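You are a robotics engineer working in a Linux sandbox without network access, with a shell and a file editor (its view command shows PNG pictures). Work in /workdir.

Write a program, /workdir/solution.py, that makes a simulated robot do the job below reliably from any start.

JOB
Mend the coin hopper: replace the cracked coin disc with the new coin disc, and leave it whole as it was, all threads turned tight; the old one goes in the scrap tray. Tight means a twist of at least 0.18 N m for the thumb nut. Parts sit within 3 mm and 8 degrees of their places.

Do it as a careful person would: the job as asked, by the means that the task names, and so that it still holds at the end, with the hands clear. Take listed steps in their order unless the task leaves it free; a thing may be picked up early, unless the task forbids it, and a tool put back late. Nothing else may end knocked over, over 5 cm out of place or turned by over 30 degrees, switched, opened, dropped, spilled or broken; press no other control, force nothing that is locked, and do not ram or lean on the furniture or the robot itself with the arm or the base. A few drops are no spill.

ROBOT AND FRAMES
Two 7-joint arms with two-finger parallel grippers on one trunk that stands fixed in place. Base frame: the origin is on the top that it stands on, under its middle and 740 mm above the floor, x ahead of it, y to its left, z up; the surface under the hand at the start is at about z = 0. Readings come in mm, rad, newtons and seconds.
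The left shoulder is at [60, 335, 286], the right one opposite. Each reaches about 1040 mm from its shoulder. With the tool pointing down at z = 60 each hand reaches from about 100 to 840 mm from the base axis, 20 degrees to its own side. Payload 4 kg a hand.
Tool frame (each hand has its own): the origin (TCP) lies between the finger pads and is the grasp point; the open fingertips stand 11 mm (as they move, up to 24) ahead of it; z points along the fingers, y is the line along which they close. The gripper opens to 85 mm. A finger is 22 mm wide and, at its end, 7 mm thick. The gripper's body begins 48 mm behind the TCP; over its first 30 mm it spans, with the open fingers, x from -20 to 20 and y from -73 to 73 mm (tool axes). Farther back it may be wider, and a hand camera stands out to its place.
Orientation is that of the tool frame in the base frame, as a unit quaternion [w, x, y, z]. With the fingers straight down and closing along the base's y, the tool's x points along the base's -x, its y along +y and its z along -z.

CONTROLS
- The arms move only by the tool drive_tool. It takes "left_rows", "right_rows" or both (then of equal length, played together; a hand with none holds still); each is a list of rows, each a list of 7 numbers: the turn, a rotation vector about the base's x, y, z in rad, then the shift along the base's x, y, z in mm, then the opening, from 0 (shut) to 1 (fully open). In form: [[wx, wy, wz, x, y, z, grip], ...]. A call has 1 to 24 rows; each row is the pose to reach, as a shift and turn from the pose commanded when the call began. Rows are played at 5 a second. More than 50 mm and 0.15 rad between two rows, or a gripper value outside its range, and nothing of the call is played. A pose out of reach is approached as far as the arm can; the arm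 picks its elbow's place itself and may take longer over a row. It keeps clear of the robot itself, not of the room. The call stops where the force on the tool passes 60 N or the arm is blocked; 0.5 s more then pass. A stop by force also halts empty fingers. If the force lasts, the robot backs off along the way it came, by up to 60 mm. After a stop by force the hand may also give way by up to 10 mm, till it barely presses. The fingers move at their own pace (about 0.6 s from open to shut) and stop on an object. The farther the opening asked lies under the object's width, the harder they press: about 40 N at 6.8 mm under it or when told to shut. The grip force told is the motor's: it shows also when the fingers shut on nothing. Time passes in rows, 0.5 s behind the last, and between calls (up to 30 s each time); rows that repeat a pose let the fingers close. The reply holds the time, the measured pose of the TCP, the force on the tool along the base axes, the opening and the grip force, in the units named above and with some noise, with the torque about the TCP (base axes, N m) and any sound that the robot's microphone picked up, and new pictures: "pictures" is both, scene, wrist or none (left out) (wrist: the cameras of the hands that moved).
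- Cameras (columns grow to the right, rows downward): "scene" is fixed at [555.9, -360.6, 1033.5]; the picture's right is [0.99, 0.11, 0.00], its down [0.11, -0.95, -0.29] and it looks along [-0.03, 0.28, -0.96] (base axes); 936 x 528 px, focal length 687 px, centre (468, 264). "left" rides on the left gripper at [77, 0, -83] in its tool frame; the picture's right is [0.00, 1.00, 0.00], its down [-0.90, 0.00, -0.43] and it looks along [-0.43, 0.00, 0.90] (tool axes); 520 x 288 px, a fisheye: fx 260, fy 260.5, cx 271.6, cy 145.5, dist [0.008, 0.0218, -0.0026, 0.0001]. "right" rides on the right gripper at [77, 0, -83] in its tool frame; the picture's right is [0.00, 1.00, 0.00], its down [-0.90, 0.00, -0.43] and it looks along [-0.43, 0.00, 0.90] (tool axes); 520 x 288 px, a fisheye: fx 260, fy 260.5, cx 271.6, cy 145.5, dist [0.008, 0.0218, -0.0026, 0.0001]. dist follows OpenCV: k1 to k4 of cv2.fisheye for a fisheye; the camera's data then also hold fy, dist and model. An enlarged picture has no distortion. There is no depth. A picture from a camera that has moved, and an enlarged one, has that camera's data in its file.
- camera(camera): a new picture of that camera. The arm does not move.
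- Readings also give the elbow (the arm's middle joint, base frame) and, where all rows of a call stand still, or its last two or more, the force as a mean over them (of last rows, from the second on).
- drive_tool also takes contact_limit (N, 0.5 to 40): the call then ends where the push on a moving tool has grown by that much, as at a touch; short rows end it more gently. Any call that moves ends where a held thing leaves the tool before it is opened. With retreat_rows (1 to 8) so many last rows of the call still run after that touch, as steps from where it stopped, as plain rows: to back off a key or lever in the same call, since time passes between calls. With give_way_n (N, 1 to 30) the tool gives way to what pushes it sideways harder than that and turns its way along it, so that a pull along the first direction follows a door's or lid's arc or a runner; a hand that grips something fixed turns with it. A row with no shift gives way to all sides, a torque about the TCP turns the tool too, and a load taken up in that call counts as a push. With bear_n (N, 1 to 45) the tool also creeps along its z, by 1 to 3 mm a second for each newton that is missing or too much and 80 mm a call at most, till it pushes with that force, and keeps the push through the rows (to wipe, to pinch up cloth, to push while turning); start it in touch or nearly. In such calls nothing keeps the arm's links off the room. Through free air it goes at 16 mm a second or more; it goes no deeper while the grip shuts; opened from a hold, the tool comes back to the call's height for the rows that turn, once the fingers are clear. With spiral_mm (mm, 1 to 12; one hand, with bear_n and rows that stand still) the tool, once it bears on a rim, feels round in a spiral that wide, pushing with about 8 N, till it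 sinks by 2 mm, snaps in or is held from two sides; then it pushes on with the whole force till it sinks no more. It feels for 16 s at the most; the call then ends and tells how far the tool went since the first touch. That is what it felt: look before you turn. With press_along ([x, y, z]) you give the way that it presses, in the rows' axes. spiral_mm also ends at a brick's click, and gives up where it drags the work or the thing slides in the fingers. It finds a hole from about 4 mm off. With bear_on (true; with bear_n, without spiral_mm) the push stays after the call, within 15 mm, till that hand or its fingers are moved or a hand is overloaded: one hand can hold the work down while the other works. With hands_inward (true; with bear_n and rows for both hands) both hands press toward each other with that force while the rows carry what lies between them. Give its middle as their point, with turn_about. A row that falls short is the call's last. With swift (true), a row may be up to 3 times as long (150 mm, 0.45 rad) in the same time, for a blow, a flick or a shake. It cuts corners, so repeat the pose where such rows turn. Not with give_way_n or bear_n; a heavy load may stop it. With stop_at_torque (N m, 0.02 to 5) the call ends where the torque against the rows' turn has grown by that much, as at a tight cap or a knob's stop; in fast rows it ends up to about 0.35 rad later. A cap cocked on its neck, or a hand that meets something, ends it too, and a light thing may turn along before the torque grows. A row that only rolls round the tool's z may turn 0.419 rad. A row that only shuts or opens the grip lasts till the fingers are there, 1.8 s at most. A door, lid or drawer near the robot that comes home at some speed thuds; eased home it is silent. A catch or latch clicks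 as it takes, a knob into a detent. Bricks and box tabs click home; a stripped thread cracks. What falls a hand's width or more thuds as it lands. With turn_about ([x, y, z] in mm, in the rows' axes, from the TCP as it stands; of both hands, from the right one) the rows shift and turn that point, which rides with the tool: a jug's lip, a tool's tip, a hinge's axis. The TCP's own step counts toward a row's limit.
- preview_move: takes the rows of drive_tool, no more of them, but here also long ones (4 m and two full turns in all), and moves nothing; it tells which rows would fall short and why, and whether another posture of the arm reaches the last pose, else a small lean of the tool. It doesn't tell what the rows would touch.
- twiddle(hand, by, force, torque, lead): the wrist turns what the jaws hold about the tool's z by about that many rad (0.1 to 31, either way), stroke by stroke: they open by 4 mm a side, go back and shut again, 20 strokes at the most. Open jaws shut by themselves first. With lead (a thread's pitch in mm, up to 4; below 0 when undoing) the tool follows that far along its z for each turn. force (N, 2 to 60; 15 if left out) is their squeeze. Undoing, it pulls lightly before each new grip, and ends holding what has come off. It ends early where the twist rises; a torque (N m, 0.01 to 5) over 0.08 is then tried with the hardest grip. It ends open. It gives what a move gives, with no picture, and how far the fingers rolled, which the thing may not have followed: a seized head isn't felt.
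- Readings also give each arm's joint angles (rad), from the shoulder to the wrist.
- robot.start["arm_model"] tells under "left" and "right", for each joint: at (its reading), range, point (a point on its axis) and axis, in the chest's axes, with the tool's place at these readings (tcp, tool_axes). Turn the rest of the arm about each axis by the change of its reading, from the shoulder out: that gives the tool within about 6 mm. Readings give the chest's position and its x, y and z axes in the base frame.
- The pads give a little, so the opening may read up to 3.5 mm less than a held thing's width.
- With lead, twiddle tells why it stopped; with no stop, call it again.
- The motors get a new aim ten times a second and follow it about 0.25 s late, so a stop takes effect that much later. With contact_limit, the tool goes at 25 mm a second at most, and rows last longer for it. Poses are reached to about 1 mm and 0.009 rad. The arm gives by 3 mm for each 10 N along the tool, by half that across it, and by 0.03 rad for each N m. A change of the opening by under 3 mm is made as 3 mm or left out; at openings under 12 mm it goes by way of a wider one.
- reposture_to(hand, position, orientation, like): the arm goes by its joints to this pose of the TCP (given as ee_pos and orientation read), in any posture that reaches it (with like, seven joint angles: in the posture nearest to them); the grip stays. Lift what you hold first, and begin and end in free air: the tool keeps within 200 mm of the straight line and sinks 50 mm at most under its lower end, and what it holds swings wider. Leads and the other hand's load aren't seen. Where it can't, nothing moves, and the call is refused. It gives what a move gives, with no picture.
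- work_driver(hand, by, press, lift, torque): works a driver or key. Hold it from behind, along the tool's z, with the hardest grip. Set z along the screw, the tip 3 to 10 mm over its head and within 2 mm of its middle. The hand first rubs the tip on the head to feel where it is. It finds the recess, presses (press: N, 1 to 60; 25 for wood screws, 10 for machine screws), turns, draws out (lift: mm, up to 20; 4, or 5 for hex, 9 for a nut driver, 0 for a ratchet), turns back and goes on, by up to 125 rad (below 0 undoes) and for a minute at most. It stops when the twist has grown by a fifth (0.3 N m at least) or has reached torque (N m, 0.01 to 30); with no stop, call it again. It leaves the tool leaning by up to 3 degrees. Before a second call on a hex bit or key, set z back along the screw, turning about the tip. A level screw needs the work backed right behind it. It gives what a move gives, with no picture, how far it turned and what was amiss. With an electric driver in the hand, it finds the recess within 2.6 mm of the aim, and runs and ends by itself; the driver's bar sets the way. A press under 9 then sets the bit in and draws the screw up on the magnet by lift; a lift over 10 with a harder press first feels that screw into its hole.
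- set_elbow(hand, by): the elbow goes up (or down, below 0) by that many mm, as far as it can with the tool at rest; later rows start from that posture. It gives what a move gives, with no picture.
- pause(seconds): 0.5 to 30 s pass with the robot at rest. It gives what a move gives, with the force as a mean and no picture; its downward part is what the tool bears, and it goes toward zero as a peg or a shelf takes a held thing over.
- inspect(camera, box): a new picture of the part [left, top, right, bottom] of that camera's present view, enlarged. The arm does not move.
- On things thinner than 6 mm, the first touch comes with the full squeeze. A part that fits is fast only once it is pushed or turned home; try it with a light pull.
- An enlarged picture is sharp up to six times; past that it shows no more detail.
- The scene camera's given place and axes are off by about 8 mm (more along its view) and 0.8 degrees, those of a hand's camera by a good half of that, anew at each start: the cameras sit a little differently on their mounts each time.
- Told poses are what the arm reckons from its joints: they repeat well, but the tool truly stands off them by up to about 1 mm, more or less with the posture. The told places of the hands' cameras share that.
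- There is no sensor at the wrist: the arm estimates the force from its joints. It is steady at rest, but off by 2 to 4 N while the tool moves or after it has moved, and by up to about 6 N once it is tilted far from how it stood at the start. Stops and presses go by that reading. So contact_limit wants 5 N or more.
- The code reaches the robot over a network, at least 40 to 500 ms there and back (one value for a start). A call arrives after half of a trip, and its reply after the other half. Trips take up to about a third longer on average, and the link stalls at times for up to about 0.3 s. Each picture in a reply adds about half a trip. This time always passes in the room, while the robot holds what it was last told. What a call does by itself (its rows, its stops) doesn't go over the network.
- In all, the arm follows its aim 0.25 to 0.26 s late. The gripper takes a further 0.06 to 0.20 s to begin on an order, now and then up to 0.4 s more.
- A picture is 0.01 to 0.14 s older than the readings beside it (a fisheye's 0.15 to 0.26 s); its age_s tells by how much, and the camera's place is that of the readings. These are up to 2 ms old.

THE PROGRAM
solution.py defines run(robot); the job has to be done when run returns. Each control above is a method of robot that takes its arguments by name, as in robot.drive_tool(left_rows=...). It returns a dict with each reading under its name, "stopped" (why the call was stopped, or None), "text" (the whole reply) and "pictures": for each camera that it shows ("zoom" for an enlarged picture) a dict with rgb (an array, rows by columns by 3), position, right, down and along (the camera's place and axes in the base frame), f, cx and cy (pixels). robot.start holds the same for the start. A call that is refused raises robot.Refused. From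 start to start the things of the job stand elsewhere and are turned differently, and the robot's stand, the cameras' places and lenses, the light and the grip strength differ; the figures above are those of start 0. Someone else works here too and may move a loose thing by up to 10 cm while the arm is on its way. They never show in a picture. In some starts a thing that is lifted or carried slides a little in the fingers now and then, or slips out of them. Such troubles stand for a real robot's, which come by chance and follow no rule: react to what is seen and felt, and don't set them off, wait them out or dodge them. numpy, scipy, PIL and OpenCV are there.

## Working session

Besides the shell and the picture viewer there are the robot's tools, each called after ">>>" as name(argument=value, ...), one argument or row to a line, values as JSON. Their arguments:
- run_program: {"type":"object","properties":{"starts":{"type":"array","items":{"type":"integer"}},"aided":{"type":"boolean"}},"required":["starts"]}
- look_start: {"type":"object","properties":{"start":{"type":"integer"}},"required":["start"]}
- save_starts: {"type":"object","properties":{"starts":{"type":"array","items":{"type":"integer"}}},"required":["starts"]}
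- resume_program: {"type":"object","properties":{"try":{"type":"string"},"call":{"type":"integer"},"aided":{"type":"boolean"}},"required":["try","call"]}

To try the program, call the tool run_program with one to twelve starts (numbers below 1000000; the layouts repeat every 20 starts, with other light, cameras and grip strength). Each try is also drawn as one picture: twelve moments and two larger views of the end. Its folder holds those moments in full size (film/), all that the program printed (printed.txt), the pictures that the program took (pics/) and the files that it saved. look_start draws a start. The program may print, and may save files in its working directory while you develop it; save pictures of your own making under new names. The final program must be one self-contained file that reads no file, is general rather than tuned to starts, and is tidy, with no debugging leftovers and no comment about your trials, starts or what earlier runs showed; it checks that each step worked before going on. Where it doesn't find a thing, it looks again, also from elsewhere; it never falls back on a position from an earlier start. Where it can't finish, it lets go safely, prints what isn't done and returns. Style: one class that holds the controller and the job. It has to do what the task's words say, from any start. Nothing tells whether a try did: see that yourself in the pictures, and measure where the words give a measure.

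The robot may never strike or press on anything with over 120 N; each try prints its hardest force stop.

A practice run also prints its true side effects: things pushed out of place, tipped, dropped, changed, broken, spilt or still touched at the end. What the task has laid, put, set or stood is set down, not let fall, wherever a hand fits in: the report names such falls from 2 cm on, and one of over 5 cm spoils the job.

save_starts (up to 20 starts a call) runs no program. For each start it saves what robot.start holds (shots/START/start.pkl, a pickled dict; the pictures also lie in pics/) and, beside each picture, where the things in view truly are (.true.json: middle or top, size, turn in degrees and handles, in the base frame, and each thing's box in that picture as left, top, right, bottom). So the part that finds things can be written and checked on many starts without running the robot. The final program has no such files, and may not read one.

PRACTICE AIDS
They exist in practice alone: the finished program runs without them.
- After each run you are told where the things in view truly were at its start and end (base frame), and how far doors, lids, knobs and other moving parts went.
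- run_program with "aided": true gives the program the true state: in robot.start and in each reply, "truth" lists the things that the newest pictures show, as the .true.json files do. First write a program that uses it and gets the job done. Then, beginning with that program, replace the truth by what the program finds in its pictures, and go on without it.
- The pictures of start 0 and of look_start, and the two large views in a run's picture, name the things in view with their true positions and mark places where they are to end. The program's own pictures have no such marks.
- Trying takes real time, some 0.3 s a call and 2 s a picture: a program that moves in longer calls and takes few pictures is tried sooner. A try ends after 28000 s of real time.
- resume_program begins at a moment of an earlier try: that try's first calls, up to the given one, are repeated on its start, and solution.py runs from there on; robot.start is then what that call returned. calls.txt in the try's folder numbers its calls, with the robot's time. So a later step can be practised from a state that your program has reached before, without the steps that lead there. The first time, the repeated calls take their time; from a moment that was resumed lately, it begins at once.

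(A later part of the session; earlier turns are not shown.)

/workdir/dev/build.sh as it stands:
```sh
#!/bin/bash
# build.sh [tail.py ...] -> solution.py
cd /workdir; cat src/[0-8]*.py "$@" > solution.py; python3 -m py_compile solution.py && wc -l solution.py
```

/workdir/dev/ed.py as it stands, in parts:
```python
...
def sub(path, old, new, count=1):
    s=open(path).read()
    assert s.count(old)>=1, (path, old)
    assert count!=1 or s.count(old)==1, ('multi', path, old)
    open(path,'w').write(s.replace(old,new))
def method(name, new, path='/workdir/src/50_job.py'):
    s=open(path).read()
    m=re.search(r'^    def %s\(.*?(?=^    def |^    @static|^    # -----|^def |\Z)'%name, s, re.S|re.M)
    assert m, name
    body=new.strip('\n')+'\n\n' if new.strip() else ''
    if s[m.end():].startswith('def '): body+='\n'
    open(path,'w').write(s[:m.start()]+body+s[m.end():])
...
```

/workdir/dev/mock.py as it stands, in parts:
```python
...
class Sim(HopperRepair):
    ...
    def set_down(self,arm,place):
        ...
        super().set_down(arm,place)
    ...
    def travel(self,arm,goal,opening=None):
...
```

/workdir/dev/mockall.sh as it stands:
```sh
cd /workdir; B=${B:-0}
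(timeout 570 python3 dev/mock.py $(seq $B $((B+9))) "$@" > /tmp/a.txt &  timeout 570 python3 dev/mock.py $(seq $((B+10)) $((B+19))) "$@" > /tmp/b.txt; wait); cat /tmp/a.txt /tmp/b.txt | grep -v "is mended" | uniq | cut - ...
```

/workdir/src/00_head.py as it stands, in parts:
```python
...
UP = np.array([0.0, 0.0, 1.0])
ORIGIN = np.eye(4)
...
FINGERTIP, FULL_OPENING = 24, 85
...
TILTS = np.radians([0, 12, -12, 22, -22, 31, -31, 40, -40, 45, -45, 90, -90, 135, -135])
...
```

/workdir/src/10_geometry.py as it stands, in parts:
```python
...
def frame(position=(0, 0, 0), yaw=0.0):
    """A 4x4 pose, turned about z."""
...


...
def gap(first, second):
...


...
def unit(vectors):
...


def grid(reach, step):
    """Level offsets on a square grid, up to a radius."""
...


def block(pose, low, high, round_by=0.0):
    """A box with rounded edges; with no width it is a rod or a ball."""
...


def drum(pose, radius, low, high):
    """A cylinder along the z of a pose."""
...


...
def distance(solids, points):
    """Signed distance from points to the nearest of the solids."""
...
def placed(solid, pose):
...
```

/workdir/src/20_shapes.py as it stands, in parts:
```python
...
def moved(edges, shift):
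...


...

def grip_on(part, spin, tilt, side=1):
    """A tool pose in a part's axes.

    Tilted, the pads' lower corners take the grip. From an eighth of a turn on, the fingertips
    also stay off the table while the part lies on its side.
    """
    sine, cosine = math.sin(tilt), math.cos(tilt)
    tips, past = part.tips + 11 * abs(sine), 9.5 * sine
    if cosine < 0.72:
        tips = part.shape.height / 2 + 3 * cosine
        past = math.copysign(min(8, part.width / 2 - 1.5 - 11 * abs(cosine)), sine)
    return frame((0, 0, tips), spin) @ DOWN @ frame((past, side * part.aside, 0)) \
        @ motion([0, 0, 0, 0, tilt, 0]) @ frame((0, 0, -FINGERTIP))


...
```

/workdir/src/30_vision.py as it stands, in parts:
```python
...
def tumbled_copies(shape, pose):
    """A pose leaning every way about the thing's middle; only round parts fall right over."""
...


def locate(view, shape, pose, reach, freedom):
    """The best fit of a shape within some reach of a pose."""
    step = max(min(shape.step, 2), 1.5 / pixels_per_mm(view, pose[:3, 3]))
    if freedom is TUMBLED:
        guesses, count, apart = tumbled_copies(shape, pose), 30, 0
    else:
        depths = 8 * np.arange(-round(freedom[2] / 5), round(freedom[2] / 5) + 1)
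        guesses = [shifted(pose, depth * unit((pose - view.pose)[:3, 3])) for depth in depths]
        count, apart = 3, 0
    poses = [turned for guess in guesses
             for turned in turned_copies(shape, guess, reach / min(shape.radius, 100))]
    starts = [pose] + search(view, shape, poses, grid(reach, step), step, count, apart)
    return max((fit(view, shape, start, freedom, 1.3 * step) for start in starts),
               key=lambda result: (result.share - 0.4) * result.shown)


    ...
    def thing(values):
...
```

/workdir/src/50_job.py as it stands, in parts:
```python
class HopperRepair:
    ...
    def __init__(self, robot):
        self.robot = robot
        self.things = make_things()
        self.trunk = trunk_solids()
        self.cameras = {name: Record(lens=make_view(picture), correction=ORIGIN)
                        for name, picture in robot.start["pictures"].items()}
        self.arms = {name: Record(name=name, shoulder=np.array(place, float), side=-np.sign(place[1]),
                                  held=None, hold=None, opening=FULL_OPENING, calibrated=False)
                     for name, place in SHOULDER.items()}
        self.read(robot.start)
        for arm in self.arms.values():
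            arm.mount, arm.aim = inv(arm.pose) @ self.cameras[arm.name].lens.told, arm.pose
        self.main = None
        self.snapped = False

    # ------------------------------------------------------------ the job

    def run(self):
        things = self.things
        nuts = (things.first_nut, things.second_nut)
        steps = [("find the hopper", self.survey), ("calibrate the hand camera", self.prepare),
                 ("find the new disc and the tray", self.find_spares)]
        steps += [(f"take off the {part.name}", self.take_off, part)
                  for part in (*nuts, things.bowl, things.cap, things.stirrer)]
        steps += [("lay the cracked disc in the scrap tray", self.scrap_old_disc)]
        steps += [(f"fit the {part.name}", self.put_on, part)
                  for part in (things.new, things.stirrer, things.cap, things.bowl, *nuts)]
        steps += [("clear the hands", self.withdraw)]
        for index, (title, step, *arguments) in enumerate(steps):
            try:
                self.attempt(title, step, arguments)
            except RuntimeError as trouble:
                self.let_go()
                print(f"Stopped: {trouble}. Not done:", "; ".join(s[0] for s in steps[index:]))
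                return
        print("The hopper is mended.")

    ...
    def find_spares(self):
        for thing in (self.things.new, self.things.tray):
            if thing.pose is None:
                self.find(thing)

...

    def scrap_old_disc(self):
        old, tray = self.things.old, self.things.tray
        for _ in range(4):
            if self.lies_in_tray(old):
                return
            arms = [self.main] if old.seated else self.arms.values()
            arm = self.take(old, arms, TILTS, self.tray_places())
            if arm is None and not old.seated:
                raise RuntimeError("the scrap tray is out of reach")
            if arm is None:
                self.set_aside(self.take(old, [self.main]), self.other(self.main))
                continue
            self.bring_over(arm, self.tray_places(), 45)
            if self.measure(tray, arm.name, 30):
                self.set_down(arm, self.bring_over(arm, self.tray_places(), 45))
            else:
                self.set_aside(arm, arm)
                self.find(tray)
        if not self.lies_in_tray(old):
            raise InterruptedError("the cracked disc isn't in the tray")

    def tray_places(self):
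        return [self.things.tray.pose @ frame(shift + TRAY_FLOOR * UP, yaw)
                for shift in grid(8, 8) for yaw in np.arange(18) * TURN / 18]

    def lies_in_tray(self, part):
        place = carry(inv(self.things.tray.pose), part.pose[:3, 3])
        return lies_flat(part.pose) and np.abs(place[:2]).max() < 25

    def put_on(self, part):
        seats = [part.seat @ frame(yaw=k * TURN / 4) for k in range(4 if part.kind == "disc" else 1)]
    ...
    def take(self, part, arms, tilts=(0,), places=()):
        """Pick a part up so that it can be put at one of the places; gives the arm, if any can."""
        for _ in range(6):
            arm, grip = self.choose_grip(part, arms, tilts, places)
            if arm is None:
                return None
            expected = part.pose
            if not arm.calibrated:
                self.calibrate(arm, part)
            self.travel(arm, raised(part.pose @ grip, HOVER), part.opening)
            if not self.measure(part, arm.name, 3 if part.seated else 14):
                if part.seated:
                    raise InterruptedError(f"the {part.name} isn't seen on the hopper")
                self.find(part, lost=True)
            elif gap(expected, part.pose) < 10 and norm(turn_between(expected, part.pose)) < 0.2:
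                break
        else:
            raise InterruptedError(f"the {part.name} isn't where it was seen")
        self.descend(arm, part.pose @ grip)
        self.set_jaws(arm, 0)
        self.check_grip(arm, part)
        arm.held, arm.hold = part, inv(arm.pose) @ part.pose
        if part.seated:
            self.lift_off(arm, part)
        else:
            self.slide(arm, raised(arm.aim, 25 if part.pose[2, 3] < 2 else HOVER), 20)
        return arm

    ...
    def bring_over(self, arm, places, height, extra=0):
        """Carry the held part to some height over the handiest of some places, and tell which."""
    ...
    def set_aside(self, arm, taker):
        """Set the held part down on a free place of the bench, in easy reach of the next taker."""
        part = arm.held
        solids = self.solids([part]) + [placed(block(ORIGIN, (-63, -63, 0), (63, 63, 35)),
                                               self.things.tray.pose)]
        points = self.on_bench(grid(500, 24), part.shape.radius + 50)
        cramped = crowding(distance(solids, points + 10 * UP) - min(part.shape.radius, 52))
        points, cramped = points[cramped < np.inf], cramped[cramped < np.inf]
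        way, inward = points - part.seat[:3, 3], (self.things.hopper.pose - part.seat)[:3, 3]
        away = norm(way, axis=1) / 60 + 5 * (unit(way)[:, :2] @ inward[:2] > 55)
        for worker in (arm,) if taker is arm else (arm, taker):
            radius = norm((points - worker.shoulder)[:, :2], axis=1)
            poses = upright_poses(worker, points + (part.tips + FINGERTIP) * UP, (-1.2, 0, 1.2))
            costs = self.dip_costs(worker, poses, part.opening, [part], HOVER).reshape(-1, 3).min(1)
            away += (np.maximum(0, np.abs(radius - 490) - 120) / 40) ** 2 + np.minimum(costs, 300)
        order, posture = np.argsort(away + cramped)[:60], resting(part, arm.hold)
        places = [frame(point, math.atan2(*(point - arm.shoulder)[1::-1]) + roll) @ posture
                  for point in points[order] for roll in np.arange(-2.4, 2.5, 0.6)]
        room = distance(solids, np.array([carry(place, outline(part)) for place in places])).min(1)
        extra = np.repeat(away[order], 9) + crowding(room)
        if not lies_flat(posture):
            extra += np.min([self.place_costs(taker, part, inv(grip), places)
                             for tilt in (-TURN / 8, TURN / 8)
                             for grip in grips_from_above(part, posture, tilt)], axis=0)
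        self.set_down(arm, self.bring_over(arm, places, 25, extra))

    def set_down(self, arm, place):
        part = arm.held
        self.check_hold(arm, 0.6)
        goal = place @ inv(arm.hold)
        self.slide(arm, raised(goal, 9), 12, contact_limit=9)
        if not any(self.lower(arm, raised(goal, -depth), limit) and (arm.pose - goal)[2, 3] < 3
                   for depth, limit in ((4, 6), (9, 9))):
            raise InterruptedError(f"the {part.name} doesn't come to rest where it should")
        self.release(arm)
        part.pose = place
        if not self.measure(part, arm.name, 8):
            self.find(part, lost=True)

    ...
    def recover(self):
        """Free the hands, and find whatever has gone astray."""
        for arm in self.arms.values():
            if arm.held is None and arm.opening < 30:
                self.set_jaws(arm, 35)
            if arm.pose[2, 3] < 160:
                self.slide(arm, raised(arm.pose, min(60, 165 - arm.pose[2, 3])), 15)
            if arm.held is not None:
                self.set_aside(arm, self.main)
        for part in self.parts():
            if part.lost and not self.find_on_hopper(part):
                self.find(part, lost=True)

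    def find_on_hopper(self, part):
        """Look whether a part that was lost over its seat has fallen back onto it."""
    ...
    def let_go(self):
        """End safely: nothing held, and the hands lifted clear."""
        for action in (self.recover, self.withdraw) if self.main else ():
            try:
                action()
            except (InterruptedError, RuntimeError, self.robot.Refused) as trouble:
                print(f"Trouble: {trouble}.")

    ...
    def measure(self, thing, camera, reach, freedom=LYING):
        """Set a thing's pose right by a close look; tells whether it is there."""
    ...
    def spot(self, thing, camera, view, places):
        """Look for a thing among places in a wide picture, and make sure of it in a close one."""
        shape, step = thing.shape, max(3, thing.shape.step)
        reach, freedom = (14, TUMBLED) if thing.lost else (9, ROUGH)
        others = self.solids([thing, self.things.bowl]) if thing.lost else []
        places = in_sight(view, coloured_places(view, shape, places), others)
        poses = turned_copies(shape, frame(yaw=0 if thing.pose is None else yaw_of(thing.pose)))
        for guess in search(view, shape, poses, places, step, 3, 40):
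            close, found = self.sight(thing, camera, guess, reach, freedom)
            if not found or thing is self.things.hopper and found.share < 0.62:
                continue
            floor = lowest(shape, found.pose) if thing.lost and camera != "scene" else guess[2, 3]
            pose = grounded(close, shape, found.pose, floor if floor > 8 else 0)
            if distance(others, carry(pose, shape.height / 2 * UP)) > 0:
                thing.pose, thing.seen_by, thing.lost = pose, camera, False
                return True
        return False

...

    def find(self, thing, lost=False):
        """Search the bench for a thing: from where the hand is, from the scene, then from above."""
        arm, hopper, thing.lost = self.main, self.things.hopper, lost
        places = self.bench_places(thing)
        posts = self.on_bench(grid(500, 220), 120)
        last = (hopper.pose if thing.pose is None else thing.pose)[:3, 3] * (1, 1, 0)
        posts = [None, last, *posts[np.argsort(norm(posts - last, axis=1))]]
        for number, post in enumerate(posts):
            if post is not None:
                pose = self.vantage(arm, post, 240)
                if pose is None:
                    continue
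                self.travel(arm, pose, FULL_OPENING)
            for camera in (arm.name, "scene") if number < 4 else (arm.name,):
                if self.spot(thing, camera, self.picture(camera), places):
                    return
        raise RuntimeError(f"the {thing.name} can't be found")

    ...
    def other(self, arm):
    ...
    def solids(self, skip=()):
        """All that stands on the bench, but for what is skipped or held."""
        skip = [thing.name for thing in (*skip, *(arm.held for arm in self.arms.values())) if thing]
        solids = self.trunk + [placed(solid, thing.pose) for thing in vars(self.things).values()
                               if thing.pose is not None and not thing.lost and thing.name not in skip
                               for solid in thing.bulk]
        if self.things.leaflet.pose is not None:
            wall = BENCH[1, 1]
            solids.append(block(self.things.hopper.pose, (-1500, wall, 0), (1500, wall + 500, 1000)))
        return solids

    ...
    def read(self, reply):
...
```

```bash
cd /workdir; cp -r src src_bak_037; cat dev/ed.py; cat > /tmp/e.py <<'EOF'
exec(open('/workdir/dev/ed.py').read())
method('scrap_old_disc', '''    def scrap_old_disc(self):
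        old = self.things.old
        for _ in range(4):
            if self.lies_in_tray(old):
                return
            arms = [self.main] if old.seated else self.arms.values()
            arm = self.take(old, arms, TILTS, self.tray_places())
            if arm is not None:
                self.lay_in_tray(arm)
            elif old.seated:
                self.set_aside(self.take(old, [self.main]), self.other(self.main))
            else:
                raise RuntimeError("the scrap tray is out of reach")
        if not self.lies_in_tray(old):
            raise InterruptedError("the cracked disc isn't in the tray")

    def lay_in_tray(self, arm):
        """Set the held part down in the tray, looking before and after whether that has moved."""
        tray = self.things.tray
        for _ in range(3):
            self.bring_over(arm, self.tray_places(), 45)
            if self.measure(tray, arm.name, 30):
                break
            self.find(tray, arm)
        else:
            raise InterruptedError("the scrap tray isn't where it was seen")
        self.set_down(arm, self.bring_over(arm, self.tray_places(), 45))
        if not self.measure(tray, arm.name, 8):
            self.find(tray, arm)
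''')
sub(J, '''            if thing.pose is None:
                self.find(thing)''', '''            if thing.pose is None:
                self.find(thing, self.main)''')
sub(J, '''                self.find(part, lost=True)
            elif gap(''', '''                self.find(part, arm, lost=True)
            elif gap(''')
sub(J, '''        if not self.measure(part, arm.name, 8):
            self.find(part, lost=True)''', '''        if not self.measure(part, arm.name, 8):
            self.find(part, arm, lost=True)''')
sub(J, '''not self.find_on_hopper(part):
                self.find(part, lost=True)''', '''not self.find_on_hopper(part):
                self.find(part, self.main, lost=True)''')
sub(J, '''    def find(self, thing, lost=False):''', '''    def find(self, thing, arm, lost=False):''')
sub(J, '''        arm, hopper, thing.lost = self.main, self.things.hopper, lost''', '''        hopper, thing.lost = self.things.hopper, lost''')
sub(J, '''                    continue
                self.travel(arm, pose, FULL_OPENING)
            for camera in''', '''                    continue
                self.travel(arm, pose, 0 if arm.held else FULL_OPENING)
            for camera in''')
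sub(J, '''        others = self.solids([thing, self.things.bowl]) if thing.lost else []
''', '''        others = self.solids([thing, self.things.bowl]) if thing.lost else bulk_of(self.things.leaflet)
''')
sub(J, '''        solids = self.trunk + [placed(solid, thing.pose) for thing in vars(self.things).values()
                               if thing.pose is not None and not thing.lost and thing.name not in skip
                               for solid in thing.bulk]''', '''        solids = self.trunk + [solid for thing in vars(self.things).values()
                               if thing.name not in skip for solid in bulk_of(thing)]''')
sub(S, '''def grip_on(part, spin, tilt, side=1):''', '''def bulk_of(thing):
    """The room that a thing takes on the bench, if its place is known."""
    return [] if thing.pose is None or thing.lost else [placed(solid, thing.pose) for solid in thing.bulk]


def grip_on(part, spin, tilt, side=1):''')
sub(J, '''        solids = self.solids([part]) + [placed(block(ORIGIN, (-63, -63, 0), (63, 63, 35)),
                                               self.things.tray.pose)]
''', '''        solids = [*self.solids([part]), *self.shunned,
                  block(self.things.tray.pose, (-63, -63, 0), (63, 63, 35))]
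''')
sub(J, '''        self.set_down(arm, self.bring_over(arm, places, 25, extra))
''', '''        place = self.bring_over(arm, places, 25, extra)
        self.shunned.append(drum(frame(place[:3, 3]), 20, 0, 1))
        self.set_down(arm, place)
        self.shunned.clear()
''')
sub(J, '''        """Set the held part down on a free place of the bench, in easy reach of the next taker."""''',
 '''        """Set the held part down on a free place of the bench, in easy reach of the next taker.

        A place where the part doesn't come to rest is shunned at the next try.
        """''')
sub(J, '''        self.snapped = False

    # ---''', '''        self.snapped = False
        self.shunned = []

    # ---''')
sub(J, '''(self.recover, self.withdraw) if self.main''', '''(self.recover, self.recover, self.withdraw) if self.main''')
sub(J, '''        away = norm(way, axis=1) / 60 + 5 * (unit(way)[:, :2] @ inward[:2] > 55)
''', '''        away = norm(way, axis=1) / 60 + 5 * (unit(way)[:, :2] @ inward[:2] > 55) \\
            + (np.maximum(0, 200 - distance(solids, points + 200 * UP)) / 60) ** 2
''')
sub(V, '''        guesses, count, apart = tumbled_copies(shape, pose), 30, 0''', '''        guesses, count = tumbled_copies(shape, pose), 30''')
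sub(V, '''        count, apart = 3, 0
''', '''        count = 3
''')
sub(V, '''grid(reach, step), step, count, apart)
    return max''', '''grid(reach, step), step, count)
    return max''')
EOF
python3 /tmp/e.py; bash dev/build.sh dev/tail.py; cat src/10_geometry.py | sed -n 60,104p; cat dev/mock.py
```

```text
import re
def sub(path, old, new, count=1):
    s=open(path).read()
    assert s.count(old)>=1, (path, old)
    assert count!=1 or s.count(old)==1, ('multi', path, old)
    open(path,'w').write(s.replace(old,new))
def method(name, new, path='/workdir/src/50_job.py'):
    s=open(path).read()
    m=re.search(r'^    def %s\(.*?(?=^    def |^    @static|^    # -----|^def |\Z)'%name, s, re.S|re.M)
    assert m, name
    body=new.strip('\n')+'\n\n' if new.strip() else ''
    if s[m.end():].startswith('def '): body+='\n'
    open(path,'w').write(s[:m.start()]+body+s[m.end():])
def function(name, new, path):
    s=open(path).read()
    m=re.search(r'^def %s\(.*?(?=^def |^# -----|^class |\Z)'%name, s, re.S|re.M)
    assert m, name
    body=(new.strip('\n')+('\n\n\n' if m.end()<len(s) else '\n')) if new.strip() else ''
    open(path,'w').write(s[:m.start()]+body+s[m.end():])
H,G,S,V,A,J=['/workdir/src/'+n+'.py' for n in ('00_head','10_geometry','20_shapes','30_vision','40_arm','50_job')]
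1840 solution.py

def unit(vectors):
    return vectors / (norm(vectors, axis=-1, keepdims=True) + 1e-9)


def grid(reach, step):
    """Level offsets on a square grid, up to a radius."""
    line = np.arange(-(reach // step), reach // step + 1) * step
    points = np.stack(np.meshgrid(line, line, [0.0]), -1).reshape(-1, 3)
    return points[norm(points, axis=1) <= reach + step / 2]


def block(pose, low, high, round_by=0.0):
    """A box with rounded edges; with no width it is a rod or a ball."""
    low, high = np.array(low, float), np.array(high, float)
    return Record(inverse=inv(pose @ frame((low + high) / 2)), half=(high - low) / 2,
                  radius=round_by, drum=False)


def drum(pose, radius, low, high):
    """A cylinder along the z of a pose."""
    return Record(inverse=inv(pose @ frame((0, 0, (low + high) / 2))),
                  half=np.array([radius, (high - low) / 2]), radius=0.0, drum=True)


def rod(start, end, radius):
    along = np.subtract(end, start)
    return block(swung(frame(start), along), (0, 0, 0), (0, 0, norm(along)), radius)


def distance(solids, points):
    """Signed distance from points to the nearest of the solids."""
    least = np.full(points.shape[:-1], 1e3)
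    for solid in solids:
        local = np.abs(carry(solid.inverse, points))
        if solid.drum:
            local = np.stack([np.hypot(local[..., 0], local[..., 1]), local[..., 2]], -1)
        over = local - solid.half
        away = norm(np.maximum(over, 0), axis=-1) + np.minimum(over.max(-1), 0)
        least = np.minimum(least, away - solid.radius)
    return least


def placed(solid, pose):
    return Record(**{**vars(solid), "inverse": solid.inverse @ inv(pose)})
exec(open('/workdir/dev/dl.py').read())
import traceback
class Refused(Exception): pass
def world_of(s):
    T=truth0(s); g=lambda n:[t for t in T if t['name']==n]
    P=lambda t,z:frame((*t.get('centre',t.get('top'))[:2],z),math.radians(t['yaw']))
    W={}
    H=P(g('hopper bowl')[0],0)
    L=g('coin hopper leaflet')[0]; L=P(L,0)@frame((0,-96,0))
    if carry(inv(H),L[:3,3])[1]<0: H=H@frame(yaw=math.pi)
    W['hopper']=H; W['leaflet']=L
    TR={13:(19,-157),15:(79,-120),19:(224,-189)}
    tr=g('scrap'); W['scrap tray']=P(tr[0],0) if tr else frame((*TR[s%20],0))
    W['new coin disc']=P(g('coin disc')[0],0)
    for n,k,x in (('cracked coin disc','disc',0),('stirrer','stirrer',0),('spindle cap','cap',0),('bowl','bowl',0),('first thumb nut','nut',88),('second thumb nut','nut',-88)):
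        W[n]=H@frame((x,0,SEAT[k]))
    return W
class Mock:
    Refused=Refused
    def __init__(s,n,seed=None):
        s.start=pickle.load(open(f'/workdir/shots/{n if os.path.exists("/workdir/shots/%d"%n) else n%20}/start.pkl','rb')); s.W=world_of(n); s.t=0; s.calls=0; s.pics=0
        s.unfit={}; s.A={}; s.log=[]; s.warn=[]; s.things={t.name:t for t in vars(make_things()).values()}
        for a in SHOULDER:
            w,x,y,z=s.start[a+'_orientation']
            s.A[a]=Record(name=a,shoulder=np.array(SHOULDER[a],float),pose=motion([*s.start[a+'_ee_pos'],*Rotation.from_quat([x,y,z,w]).as_rotvec()]),width=85,held=None,hold=None,roll=s.start[a+'_joint angles'][6]*(1 if a=='right' else -1),tz=0,swing=0)
        s.thread={'first thumb nut':0,'second thumb nut':0}; s.minroom={}; s.minreach=(1e3,); s.trace=[]
    def reply(s,stopped=None,text=''):
        r={'stopped':stopped,'text':text,'t':s.t,'pictures':{}}; s.calls+=1; s.t+=0.3
        for a,A in s.A.items():
            q=Rotation.from_matrix(A.pose[:3,:3]).as_quat()
            _,m,u,sd=elbow_circle(A,A.pose[None])
            r.update({a+'_ee_pos':list(A.pose[:3,3]),a+'_orientation':[q[3],*q[:3]],a+'_grip_width':A.width,a+'_torque':[0,0,A.tz],a+'_wrist_force':[0,0,0],a+'_joint angles':[0,.5,0,0,0,0]+[A.roll*(1 if a=='right' else -1)],a+'_elbow':list((m+u*math.cos(A.swing)+sd*math.sin(A.swing))[0])})
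        return r
    def pause(s,seconds): s.t+=seconds; return s.reply()
    def reposture_to(s,**k): s.t+=5; return s.reply()
    def set_elbow(s,hand,by): s.t+=1.5; s.A[hand].swing=s.A[hand].swing*.5; return s.reply()
    def support(s,name,pose):
        k=s.things[name].kind; H=s.W['hopper']; p=carry(inv(H),pose[:3,3])
        if k=='nut':
            if min(norm(p[:2]-(x,0)) for x in (88,-88))<3: return 64
        elif norm(p[:2])<3: return SEAT[k]
        if np.abs(carry(inv(s.W['scrap tray']),pose[:3,3])[:2]).max()<60: return 4
        return 0
    def drive_tool(s,left_rows=None,right_rows=None,**o):
        A=s.A['left' if left_rows else 'right']; rows=np.array(left_rows or right_rows)
        assert 1<=len(rows)<=24,len(rows)
        P0=A.pose.copy(); prev=P0; stopped=None; text=''; s.t+=0.5
        for r in rows:
            P=motion([0,0,0,*r[:3]])@P0; P[:3,3]=P0[:3,3]+r[3:6]
            d=gap(P,prev); w=turn_between(prev,P); pure=norm(np.cross(w,P[:3,2]))<0.01
            assert d<=50 and norm(w)<=(0.419 if pure else 0.15),(d,w)
            s.t+=max(.2,d/25 if 'contact_limit' in o else 0)
            op=r[6]*85
            if A.held and op>s.things[A.held].width+1:
                n=A.held; A.held=None; A.tz=0
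                drop=s.W[n][2,3]-s.support(n,s.W[n])
                if drop>3 and s.thread.get(n,99)>6: s.warn.append(f'drop {n} {drop:.0f}')
            if not A.held:
                for n,t in s.things.items():
                    if t.width and op<t.width-1<A.width:
                        tip=carry(inv(s.W[n])@A.pose,(0,0,24))
                        if abs(norm(tip[:2])-t.aside)<(12 if abs(A.pose[2,2])<.99 else 4) and abs(tip[2]-t.tips)<(9 if abs(A.pose[2,2])<.99 or t.kind=='nut' else 5) and not (n in('cracked coin disc','new coin disc','stirrer') and any(o_ is not n and norm(s.W[o_][:2,3]-s.W[n][:2,3])<3 and 0<s.W[o_][2,3]-s.W[n][2,3]<20 and o_!='bowl' for o_ in s.W)):
                            A.held=n; A.hold=inv(A.pose)@s.W[n]; break
            A.width=s.things[A.held].width if A.held else op
            if A.held:
                n=A.held; Q=P@A.hold
                if n in s.thread and s.support(n,s.W[n])==64 and s.W[n][2,3]<=64.5 and (s.thread[n]<6 or w[2]<-.01):
                    s.thread[n]=min(s.thread[n],6)+w[2]/TURN
                    if s.thread[n]<=0: s.thread[n]=0; A.tz=0.45 if op<5 else 0.25
                    s.W[n][2,3]=58+min(6,s.thread[n])
                    if P[2,3]-prev[2,3]>1 and abs(w[2])<.01 and s.thread[n]<6:
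                        stopped='force'; 
                        if 'contact_limit' not in o: s.warn.append('pull on nut')
                    A.hold=inv(P)@s.W[n]
                else:
                    z=s.support(n,Q)
                    if Q[2,3]<z-1e-6 and P[2,3]<prev[2,3]:
                        if 'contact_limit' not in o and Q[2,3]<z-1: s.warn.append(f'ram {n} {Q[2,3]-z:.1f}')
                        P=raised(P,z-Q[2,3]); stopped='force' if o else None
                        if n=='spindle cap' and o.get('contact_limit',0)>13: text='heard: snap'
                    s.W[n]=P@A.hold
            A.pose=P; prev=P
            c=coordinates_of(A,P[None])[0]; dr=wrap(c[3]-A.roll); A.roll+=dr; A.swing=np.clip(A.swing+.5*dr,-1.35,1.35)
            if abs(A.roll)>3.05: s.warn.append(f'roll {A.roll:.2f} {A.name} call {s.calls}')
            rl=reach_left(A,P[None])[0]; s.minreach=min(s.minreach,(round(rl),s.calls,A.name))
            B=s.A['left' if A.name=='right' else 'right']
            mb,rb=body_balls(B,B.pose[None],B.width,(0,))
            sol=trunk_solids()+[placed(b,s.W[n]) for n,t in s.things.items() for b in t.bulk if n in('leaflet',)]+[block(ORIGIN,m,m,r_) for m,r_ in zip(mb[0],rb)] if s.check else []
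            if sol:
                m,r_=body_balls(A,P[None],A.width,(A.swing,A.swing) if abs(A.swing)<.3 else (-abs(A.swing),abs(A.swing)))
                for key,so in (('trunk',sol[:6]),('leaf',sol[6:8]+[block(s.W['hopper'],(-700,455,0),(700,500,900))]),('arm',sol[8:])):
                    d_=(distance(so,m)-r_)[0]; s.minroom[key]=min(s.minroom.get(key,(1e3,)),(round(d_.min()),s.calls,A.name[0],int(d_.argmin()),round(float(A.swing),1)))
            s.trace.append((s.calls,A.name,P[:3,3].copy(),A.roll))
            if stopped: break
        r=s.reply(stopped,text)
        if o.get('bear_n',0)>25 and not A.held: r['heard']='snap'
        return r
    check=True
class Sim(HopperRepair):
    def cam(self,camera):
        v=Record(**vars(self.cameras[camera].lens))
        if camera in self.arms: v.told=self.arms[camera].pose@self.arms[camera].mount
        v.pose=v.told; return v
    def picture(self,camera): self.robot.pics+=1; self.robot.t+=.4; return self.cam(camera)
    def shown(self,thing,camera):
        v=self.cam(camera); P=self.robot.W[thing.name]; pts=carry(P,thing.shape.edges[::5,:3])
        ok=inside(v,project(v,pts))&(carry(inv(v.pose),pts)[:,2]>0)
        if camera=='scene':
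            for a in self.arms.values():
                rays=pts[:,None]+(v.pose[:3,3]-pts)[:,None]*np.linspace(0,.8,30)[:,None]
                ok&=distance(self.arm_solids(a),rays).min(1)>0
        else:
            a=self.arms[camera]; rays=pts[:,None]+(v.pose[:3,3]-pts)[:,None]*np.linspace(0,.9,40)[:,None]
            ok&=distance(finger_blocks(a.pose,a.width),rays).min(1)>0
        return ok.mean()
    def spot(self,thing,camera,view,places):
        if self.shown(thing,camera)>.5:
            thing.pose,thing.seen_by,thing.lost=self.robot.W[thing.name].copy(),camera,False; return True
        return False
    def spot_leaflet(self,views):
        self.things.leaflet.pose,self.things.leaflet.seen_by=self.robot.W['leaflet'],'scene'; return True
    def sight(self,thing,camera,pose,reach,freedom=LYING):
        P=self.robot.W[thing.name].copy(); self.robot.pics+=1; self.robot.t+=.4
        sh=self.shown(thing,camera)
        if thing.shape.period: P=P@frame(yaw=round(wrap(yaw_of(pose)-yaw_of(P))/thing.shape.period)*thing.shape.period)
        else: P=P@frame(yaw=wrap(yaw_of(pose)-yaw_of(P)))
        if sh<.5: self.robot.warn.append(f'view {thing.name} {sh:.2f}')
        return self.cam(camera),Record(pose=P,share=1,shown=sh) if sh>.3 and norm((P-pose)[:2,3])<reach+2 else None
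    def unfitness(self,arm):
        c=super().unfitness(arm); self.robot.unfit[arm.name[0]]=round(float(c),1)
        return c-float(os.environ.get('BIAS_'+arm.name[0].upper(),0))
    def check_hold(self,arm,most_lean): self.robot.pics+=1; self.robot.t+=.4
    def attempt(self,title,step,arguments):
        t=time.process_time(); c=self.robot.calls; t0=self.robot.t
        if self.robot.mover: self.robot.mover(title)
        super().attempt(title,step,arguments)
        self.robot.log.append((title,round(time.process_time()-t,1),self.robot.calls-c,round(self.robot.t-t0)))
    def set_down(self,arm,place):
        self.robot.log.append(('   down',arm.name,arm.held.name,place[:2,3].round(),round(math.degrees(lean_of(arm.pose@DOWN)))))
        super().set_down(arm,place)
    def park(self,arm,*busy):
        super().park(arm,*busy); self.robot.log.append(('park',self.robot.calls,arm.name,arm.pose[:3,3].round(),self.coordinates(arm)[[0,1,3]].round(1)))
    def travel(self,arm,goal,opening=None):
        try: super().travel(arm,goal,opening)
        except InterruptedError:
            if '-d' in sys.argv:
                print([f.name for f in traceback.extract_stack()[-5:]],arm.name,arm.held and arm.held.name,self.coordinates(arm),coordinates_of(arm,goal[None]),arm.pose[:3,3],goal[:3,3])
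                P=np.array([arm.pose,goal]); print(reach_left(arm,P)); print(self.clearance(arm,P,self.solids()+self.arm_solids(self.other(arm)),36).round())
                print({t.name:t.pose[:2,3] for t in vars(self.things).values()}); sys.argv.remove('-d')
            raise
Mock.mover=None
if __name__=='__main__':
    import io,contextlib
    verbose='-v' in sys.argv
    for n in [int(a) for a in sys.argv[1:] if a.isdigit()]:
        R=Mock(n); J=Sim(R); out=io.StringIO(); t=time.process_time()
        if '-m' in sys.argv:
            rng=np.random.default_rng(n)
            def mover(title):
                for key,name in (('fit the new','new coin disc'),('lay the','scrap tray'),('fit the stirrer','stirrer'),('fit the bowl','bowl'),('fit the first','first thumb nut')):
                    if title.startswith(key) and rng.random()<.5:
                        for _ in range(50):
                            a=rng.uniform(0,TURN); P=frame(rng.uniform(40,100)*np.array([math.cos(a),math.sin(a),0]))@R.W[name]@frame(yaw=rng.uniform(-.5,.5))
                            sol=trunk_solids()+[placed(b,R.W[m]) for m,t_ in R.things.items() if m!=name for b in t_.bulk]+[drum(R.W['scrap tray'],60,0,30)]*(name!='scrap tray')
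                            if distance(sol,carry(P,outline(R.things[name]))).min()>12: R.W[name]=P; R.log.append(('   moved',name,P[:2,3].round())); break
            R.mover=mover
        with contextlib.redirect_stdout(out):
            try: J.run()
            except Exception: print(traceback.format_exc())
        print(f'== {n} {J.main and J.main.name} {list(R.unfit.values())} t {R.t:.0f} cpu {time.process_time()-t:.0f}',*[f'{k}{v}'.replace("'","").replace(" ","") for k,v in R.minroom.items() if v[0]<40],'reach',R.minreach[0] if R.minreach[0]>-2 else R.minreach,'parks',[str(l[3][:2]) for l in R.log if l[0]=='park'],*R.warn[:6],flush=True)
        print('\n'.join(l for l in out.getvalue().split('\n') if l and not l.startswith('Done')))
        for l in R.log:
            if verbose or '-p' in sys.argv and l[0]=='park' or l[0].startswith('   ') and (l[0]=='   moved' or l[1]!=J.main.name or l[4]>25): print('  ',*l)
```

```bash
cd /workdir; (B=60 timeout 578 bash dev/mockall.sh -m) 2>&1 | grep -v moved | cut -c1-170 | tail -40
```

```text
== 60 right [27.1, 13.4] t 707 cpu 12 reach 13 parks ['[446. 257.]']
Trouble: the cracked coin disc can't be put down as it is held.
      down right cracked coin disc [806. 102.] 31
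== 61 right [12.8, 12.6] t 687 cpu 10 leaf(38,129,r,10,0.2) reach 1 parks ['[452. 296.]'] view new coin disc 0.41 view stirrer 0.00
== 62 right [14.5, 13.0] t 679 cpu 9 reach 16 parks ['[446. 257.]'] view bowl 0.46
== 63 left [8.1, inf] t 661 cpu 10 leaf(31,1,r,5,0.1) reach 1 parks ['[ 454. -335.]'] view stirrer 0.33
== 64 left [6.0, 13.1] t 703 cpu 10 leaf(32,194,l,5,0.1) reach 15 parks ['[ 406. -524.]']
== 65 right [27.1, 12.9] t 692 cpu 12 reach 8 parks ['[446. 257.]'] view scrap tray 0.28 view scrap tray 0.47 view scrap tray 0.39 view first thumb nut 0.40
      down right cracked coin disc [769. 139.] 40
== 66 right [inf, 10.6] t 872 cpu 12 leaf(16,254,r,6,0.1) reach 8 parks ['[ 88. 728.]']
== 67 left [16.8, 25.8] t 952 cpu 12 trunk(27,274,l,6,-0.0) leaf(33,188,l,10,0.1) reach (-32, 1, 'right') parks ['[  88. -728.]', '[  88. -728.]', '[  88. -728.]']
== 68 right [12.9, 6.2] t 712 cpu 10 reach 27 parks ['[446. 257.]']
== 69 right [14.2, 7.5] t 709 cpu 9 trunk(31,173,r,12,-0.1) leaf(26,125,r,10,-0.1) reach 7 parks ['[ 88. 728.]'] view first thumb nut 0.00
== 70 right [19.8, 6.1] t 745 cpu 14 reach 13 parks ['[446. 257.]']
Trouble: the cracked coin disc can't be put down as it is held.
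== 71 left [12.8, 12.8] t 700 cpu 11 reach 9 parks ['[ 406. -524.]'] view first thumb nut 0.42
== 72 right [12.8, 6.7] t 695 cpu 10 leaf(35,273,r,1,-0.1) arm(26,273,r,17,-0.1) reach 16 parks ['[452. 296.]'] view stirrer 0.43
== 73 left [21.3, 32.8] t 602 cpu 14 trunk(21,302,l,4,0.0) leaf(26,187,l,6,0.1) reach -1 parks ['[  88. -728.]', '[  88. -728.]', '[  88. -728.]', '[  88. -728.]'] roll 3
Stopped: the stirrer is out of reach. Not done: fit the stirrer; fit the spindle cap; fit the bowl; fit the first thumb nut; fit the second thumb nut; clear the hands
== 74 right [19.8, 6.0] t 698 cpu 9 reach 37 parks ['[446. 257.]']
== 75 left [13.3, 15.8] t 730 cpu 12 trunk(37,176,l,6,0.1) leaf(27,247,l,7,-0.1) reach -1 parks ['[ 436. -219.]', '[ 436. -219.]', '[ 436. -219.]']
== 76 left [12.9, 12.9] t 682 cpu 9 reach 3 parks ['[ 446. -413.]']
== 77 right [12.9, 12.8] t 684 cpu 9 reach 9 parks ['[446. 257.]']
== 78 right [19.8, 18.6] t 665 cpu 10 reach 1 parks ['[446. 257.]', '[452. 296.]']
== 79 right [inf, 25.9] t 881 cpu 11 trunk(21,234,r,6,-0.1) reach 21 parks ['[ 88. 728.]']
```

```bash
cd /workdir; timeout 300 python3 dev/mock.py 73 -m -v | cut -c1-150
```

```text
== 73 left [21.3, 32.8] t 602 cpu 12 trunk(21,302,l,4,0.0) leaf(26,187,l,6,0.1) reach -1 parks ['[  88. -728.]', '[  88. -728.]', '[  88. -728.]', '[ 
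Stopped: the stirrer is out of reach. Not done: fit the stirrer; fit the spindle cap; fit the bowl; fit the first thumb nut; fit the second thumb nut;
   find the hopper 0.0 0 1
   park 3 right [  88. -728.  400.] [ -1.5 394.    2.6]
   calibrate the hand camera 1.1 24 48
   find the new disc and the tray 0.0 0 0
      down left first thumb nut [ 276. -168.] 0
   take off the first thumb nut 1.0 86 156
      down left second thumb nut [420. 432.] 0
   take off the second thumb nut 1.9 83 151
      down left bowl [ 372. -264.] 0
   take off the bowl 1.0 25 44
      down left spindle cap [300. -96.] 0
   take off the spindle cap 0.4 21 36
      down left stirrer [492. 384.] 0
   take off the stirrer 1.4 20 37
      moved scrap tray [  54. -185.]
   park 286 right [  88. -728.  400.] [ -1.5 394.    2.6]
   park 295 right [  88. -728.  400.] [ -1.5 394.    2.6]
      down left cracked coin disc [  43. -189.] 22
   lay the cracked disc in the scrap tray 3.2 41 77
   park 301 right [  88. -728.  400.] [ -1.5 394.    2.6]
   fit the new coin disc 0.4 18 31
      moved stirrer [572. 344.]
```

```bash
cd /workdir; bash dev/build.sh dev/tail.py dev/drops.py
```

```text
1868 solution.py
```

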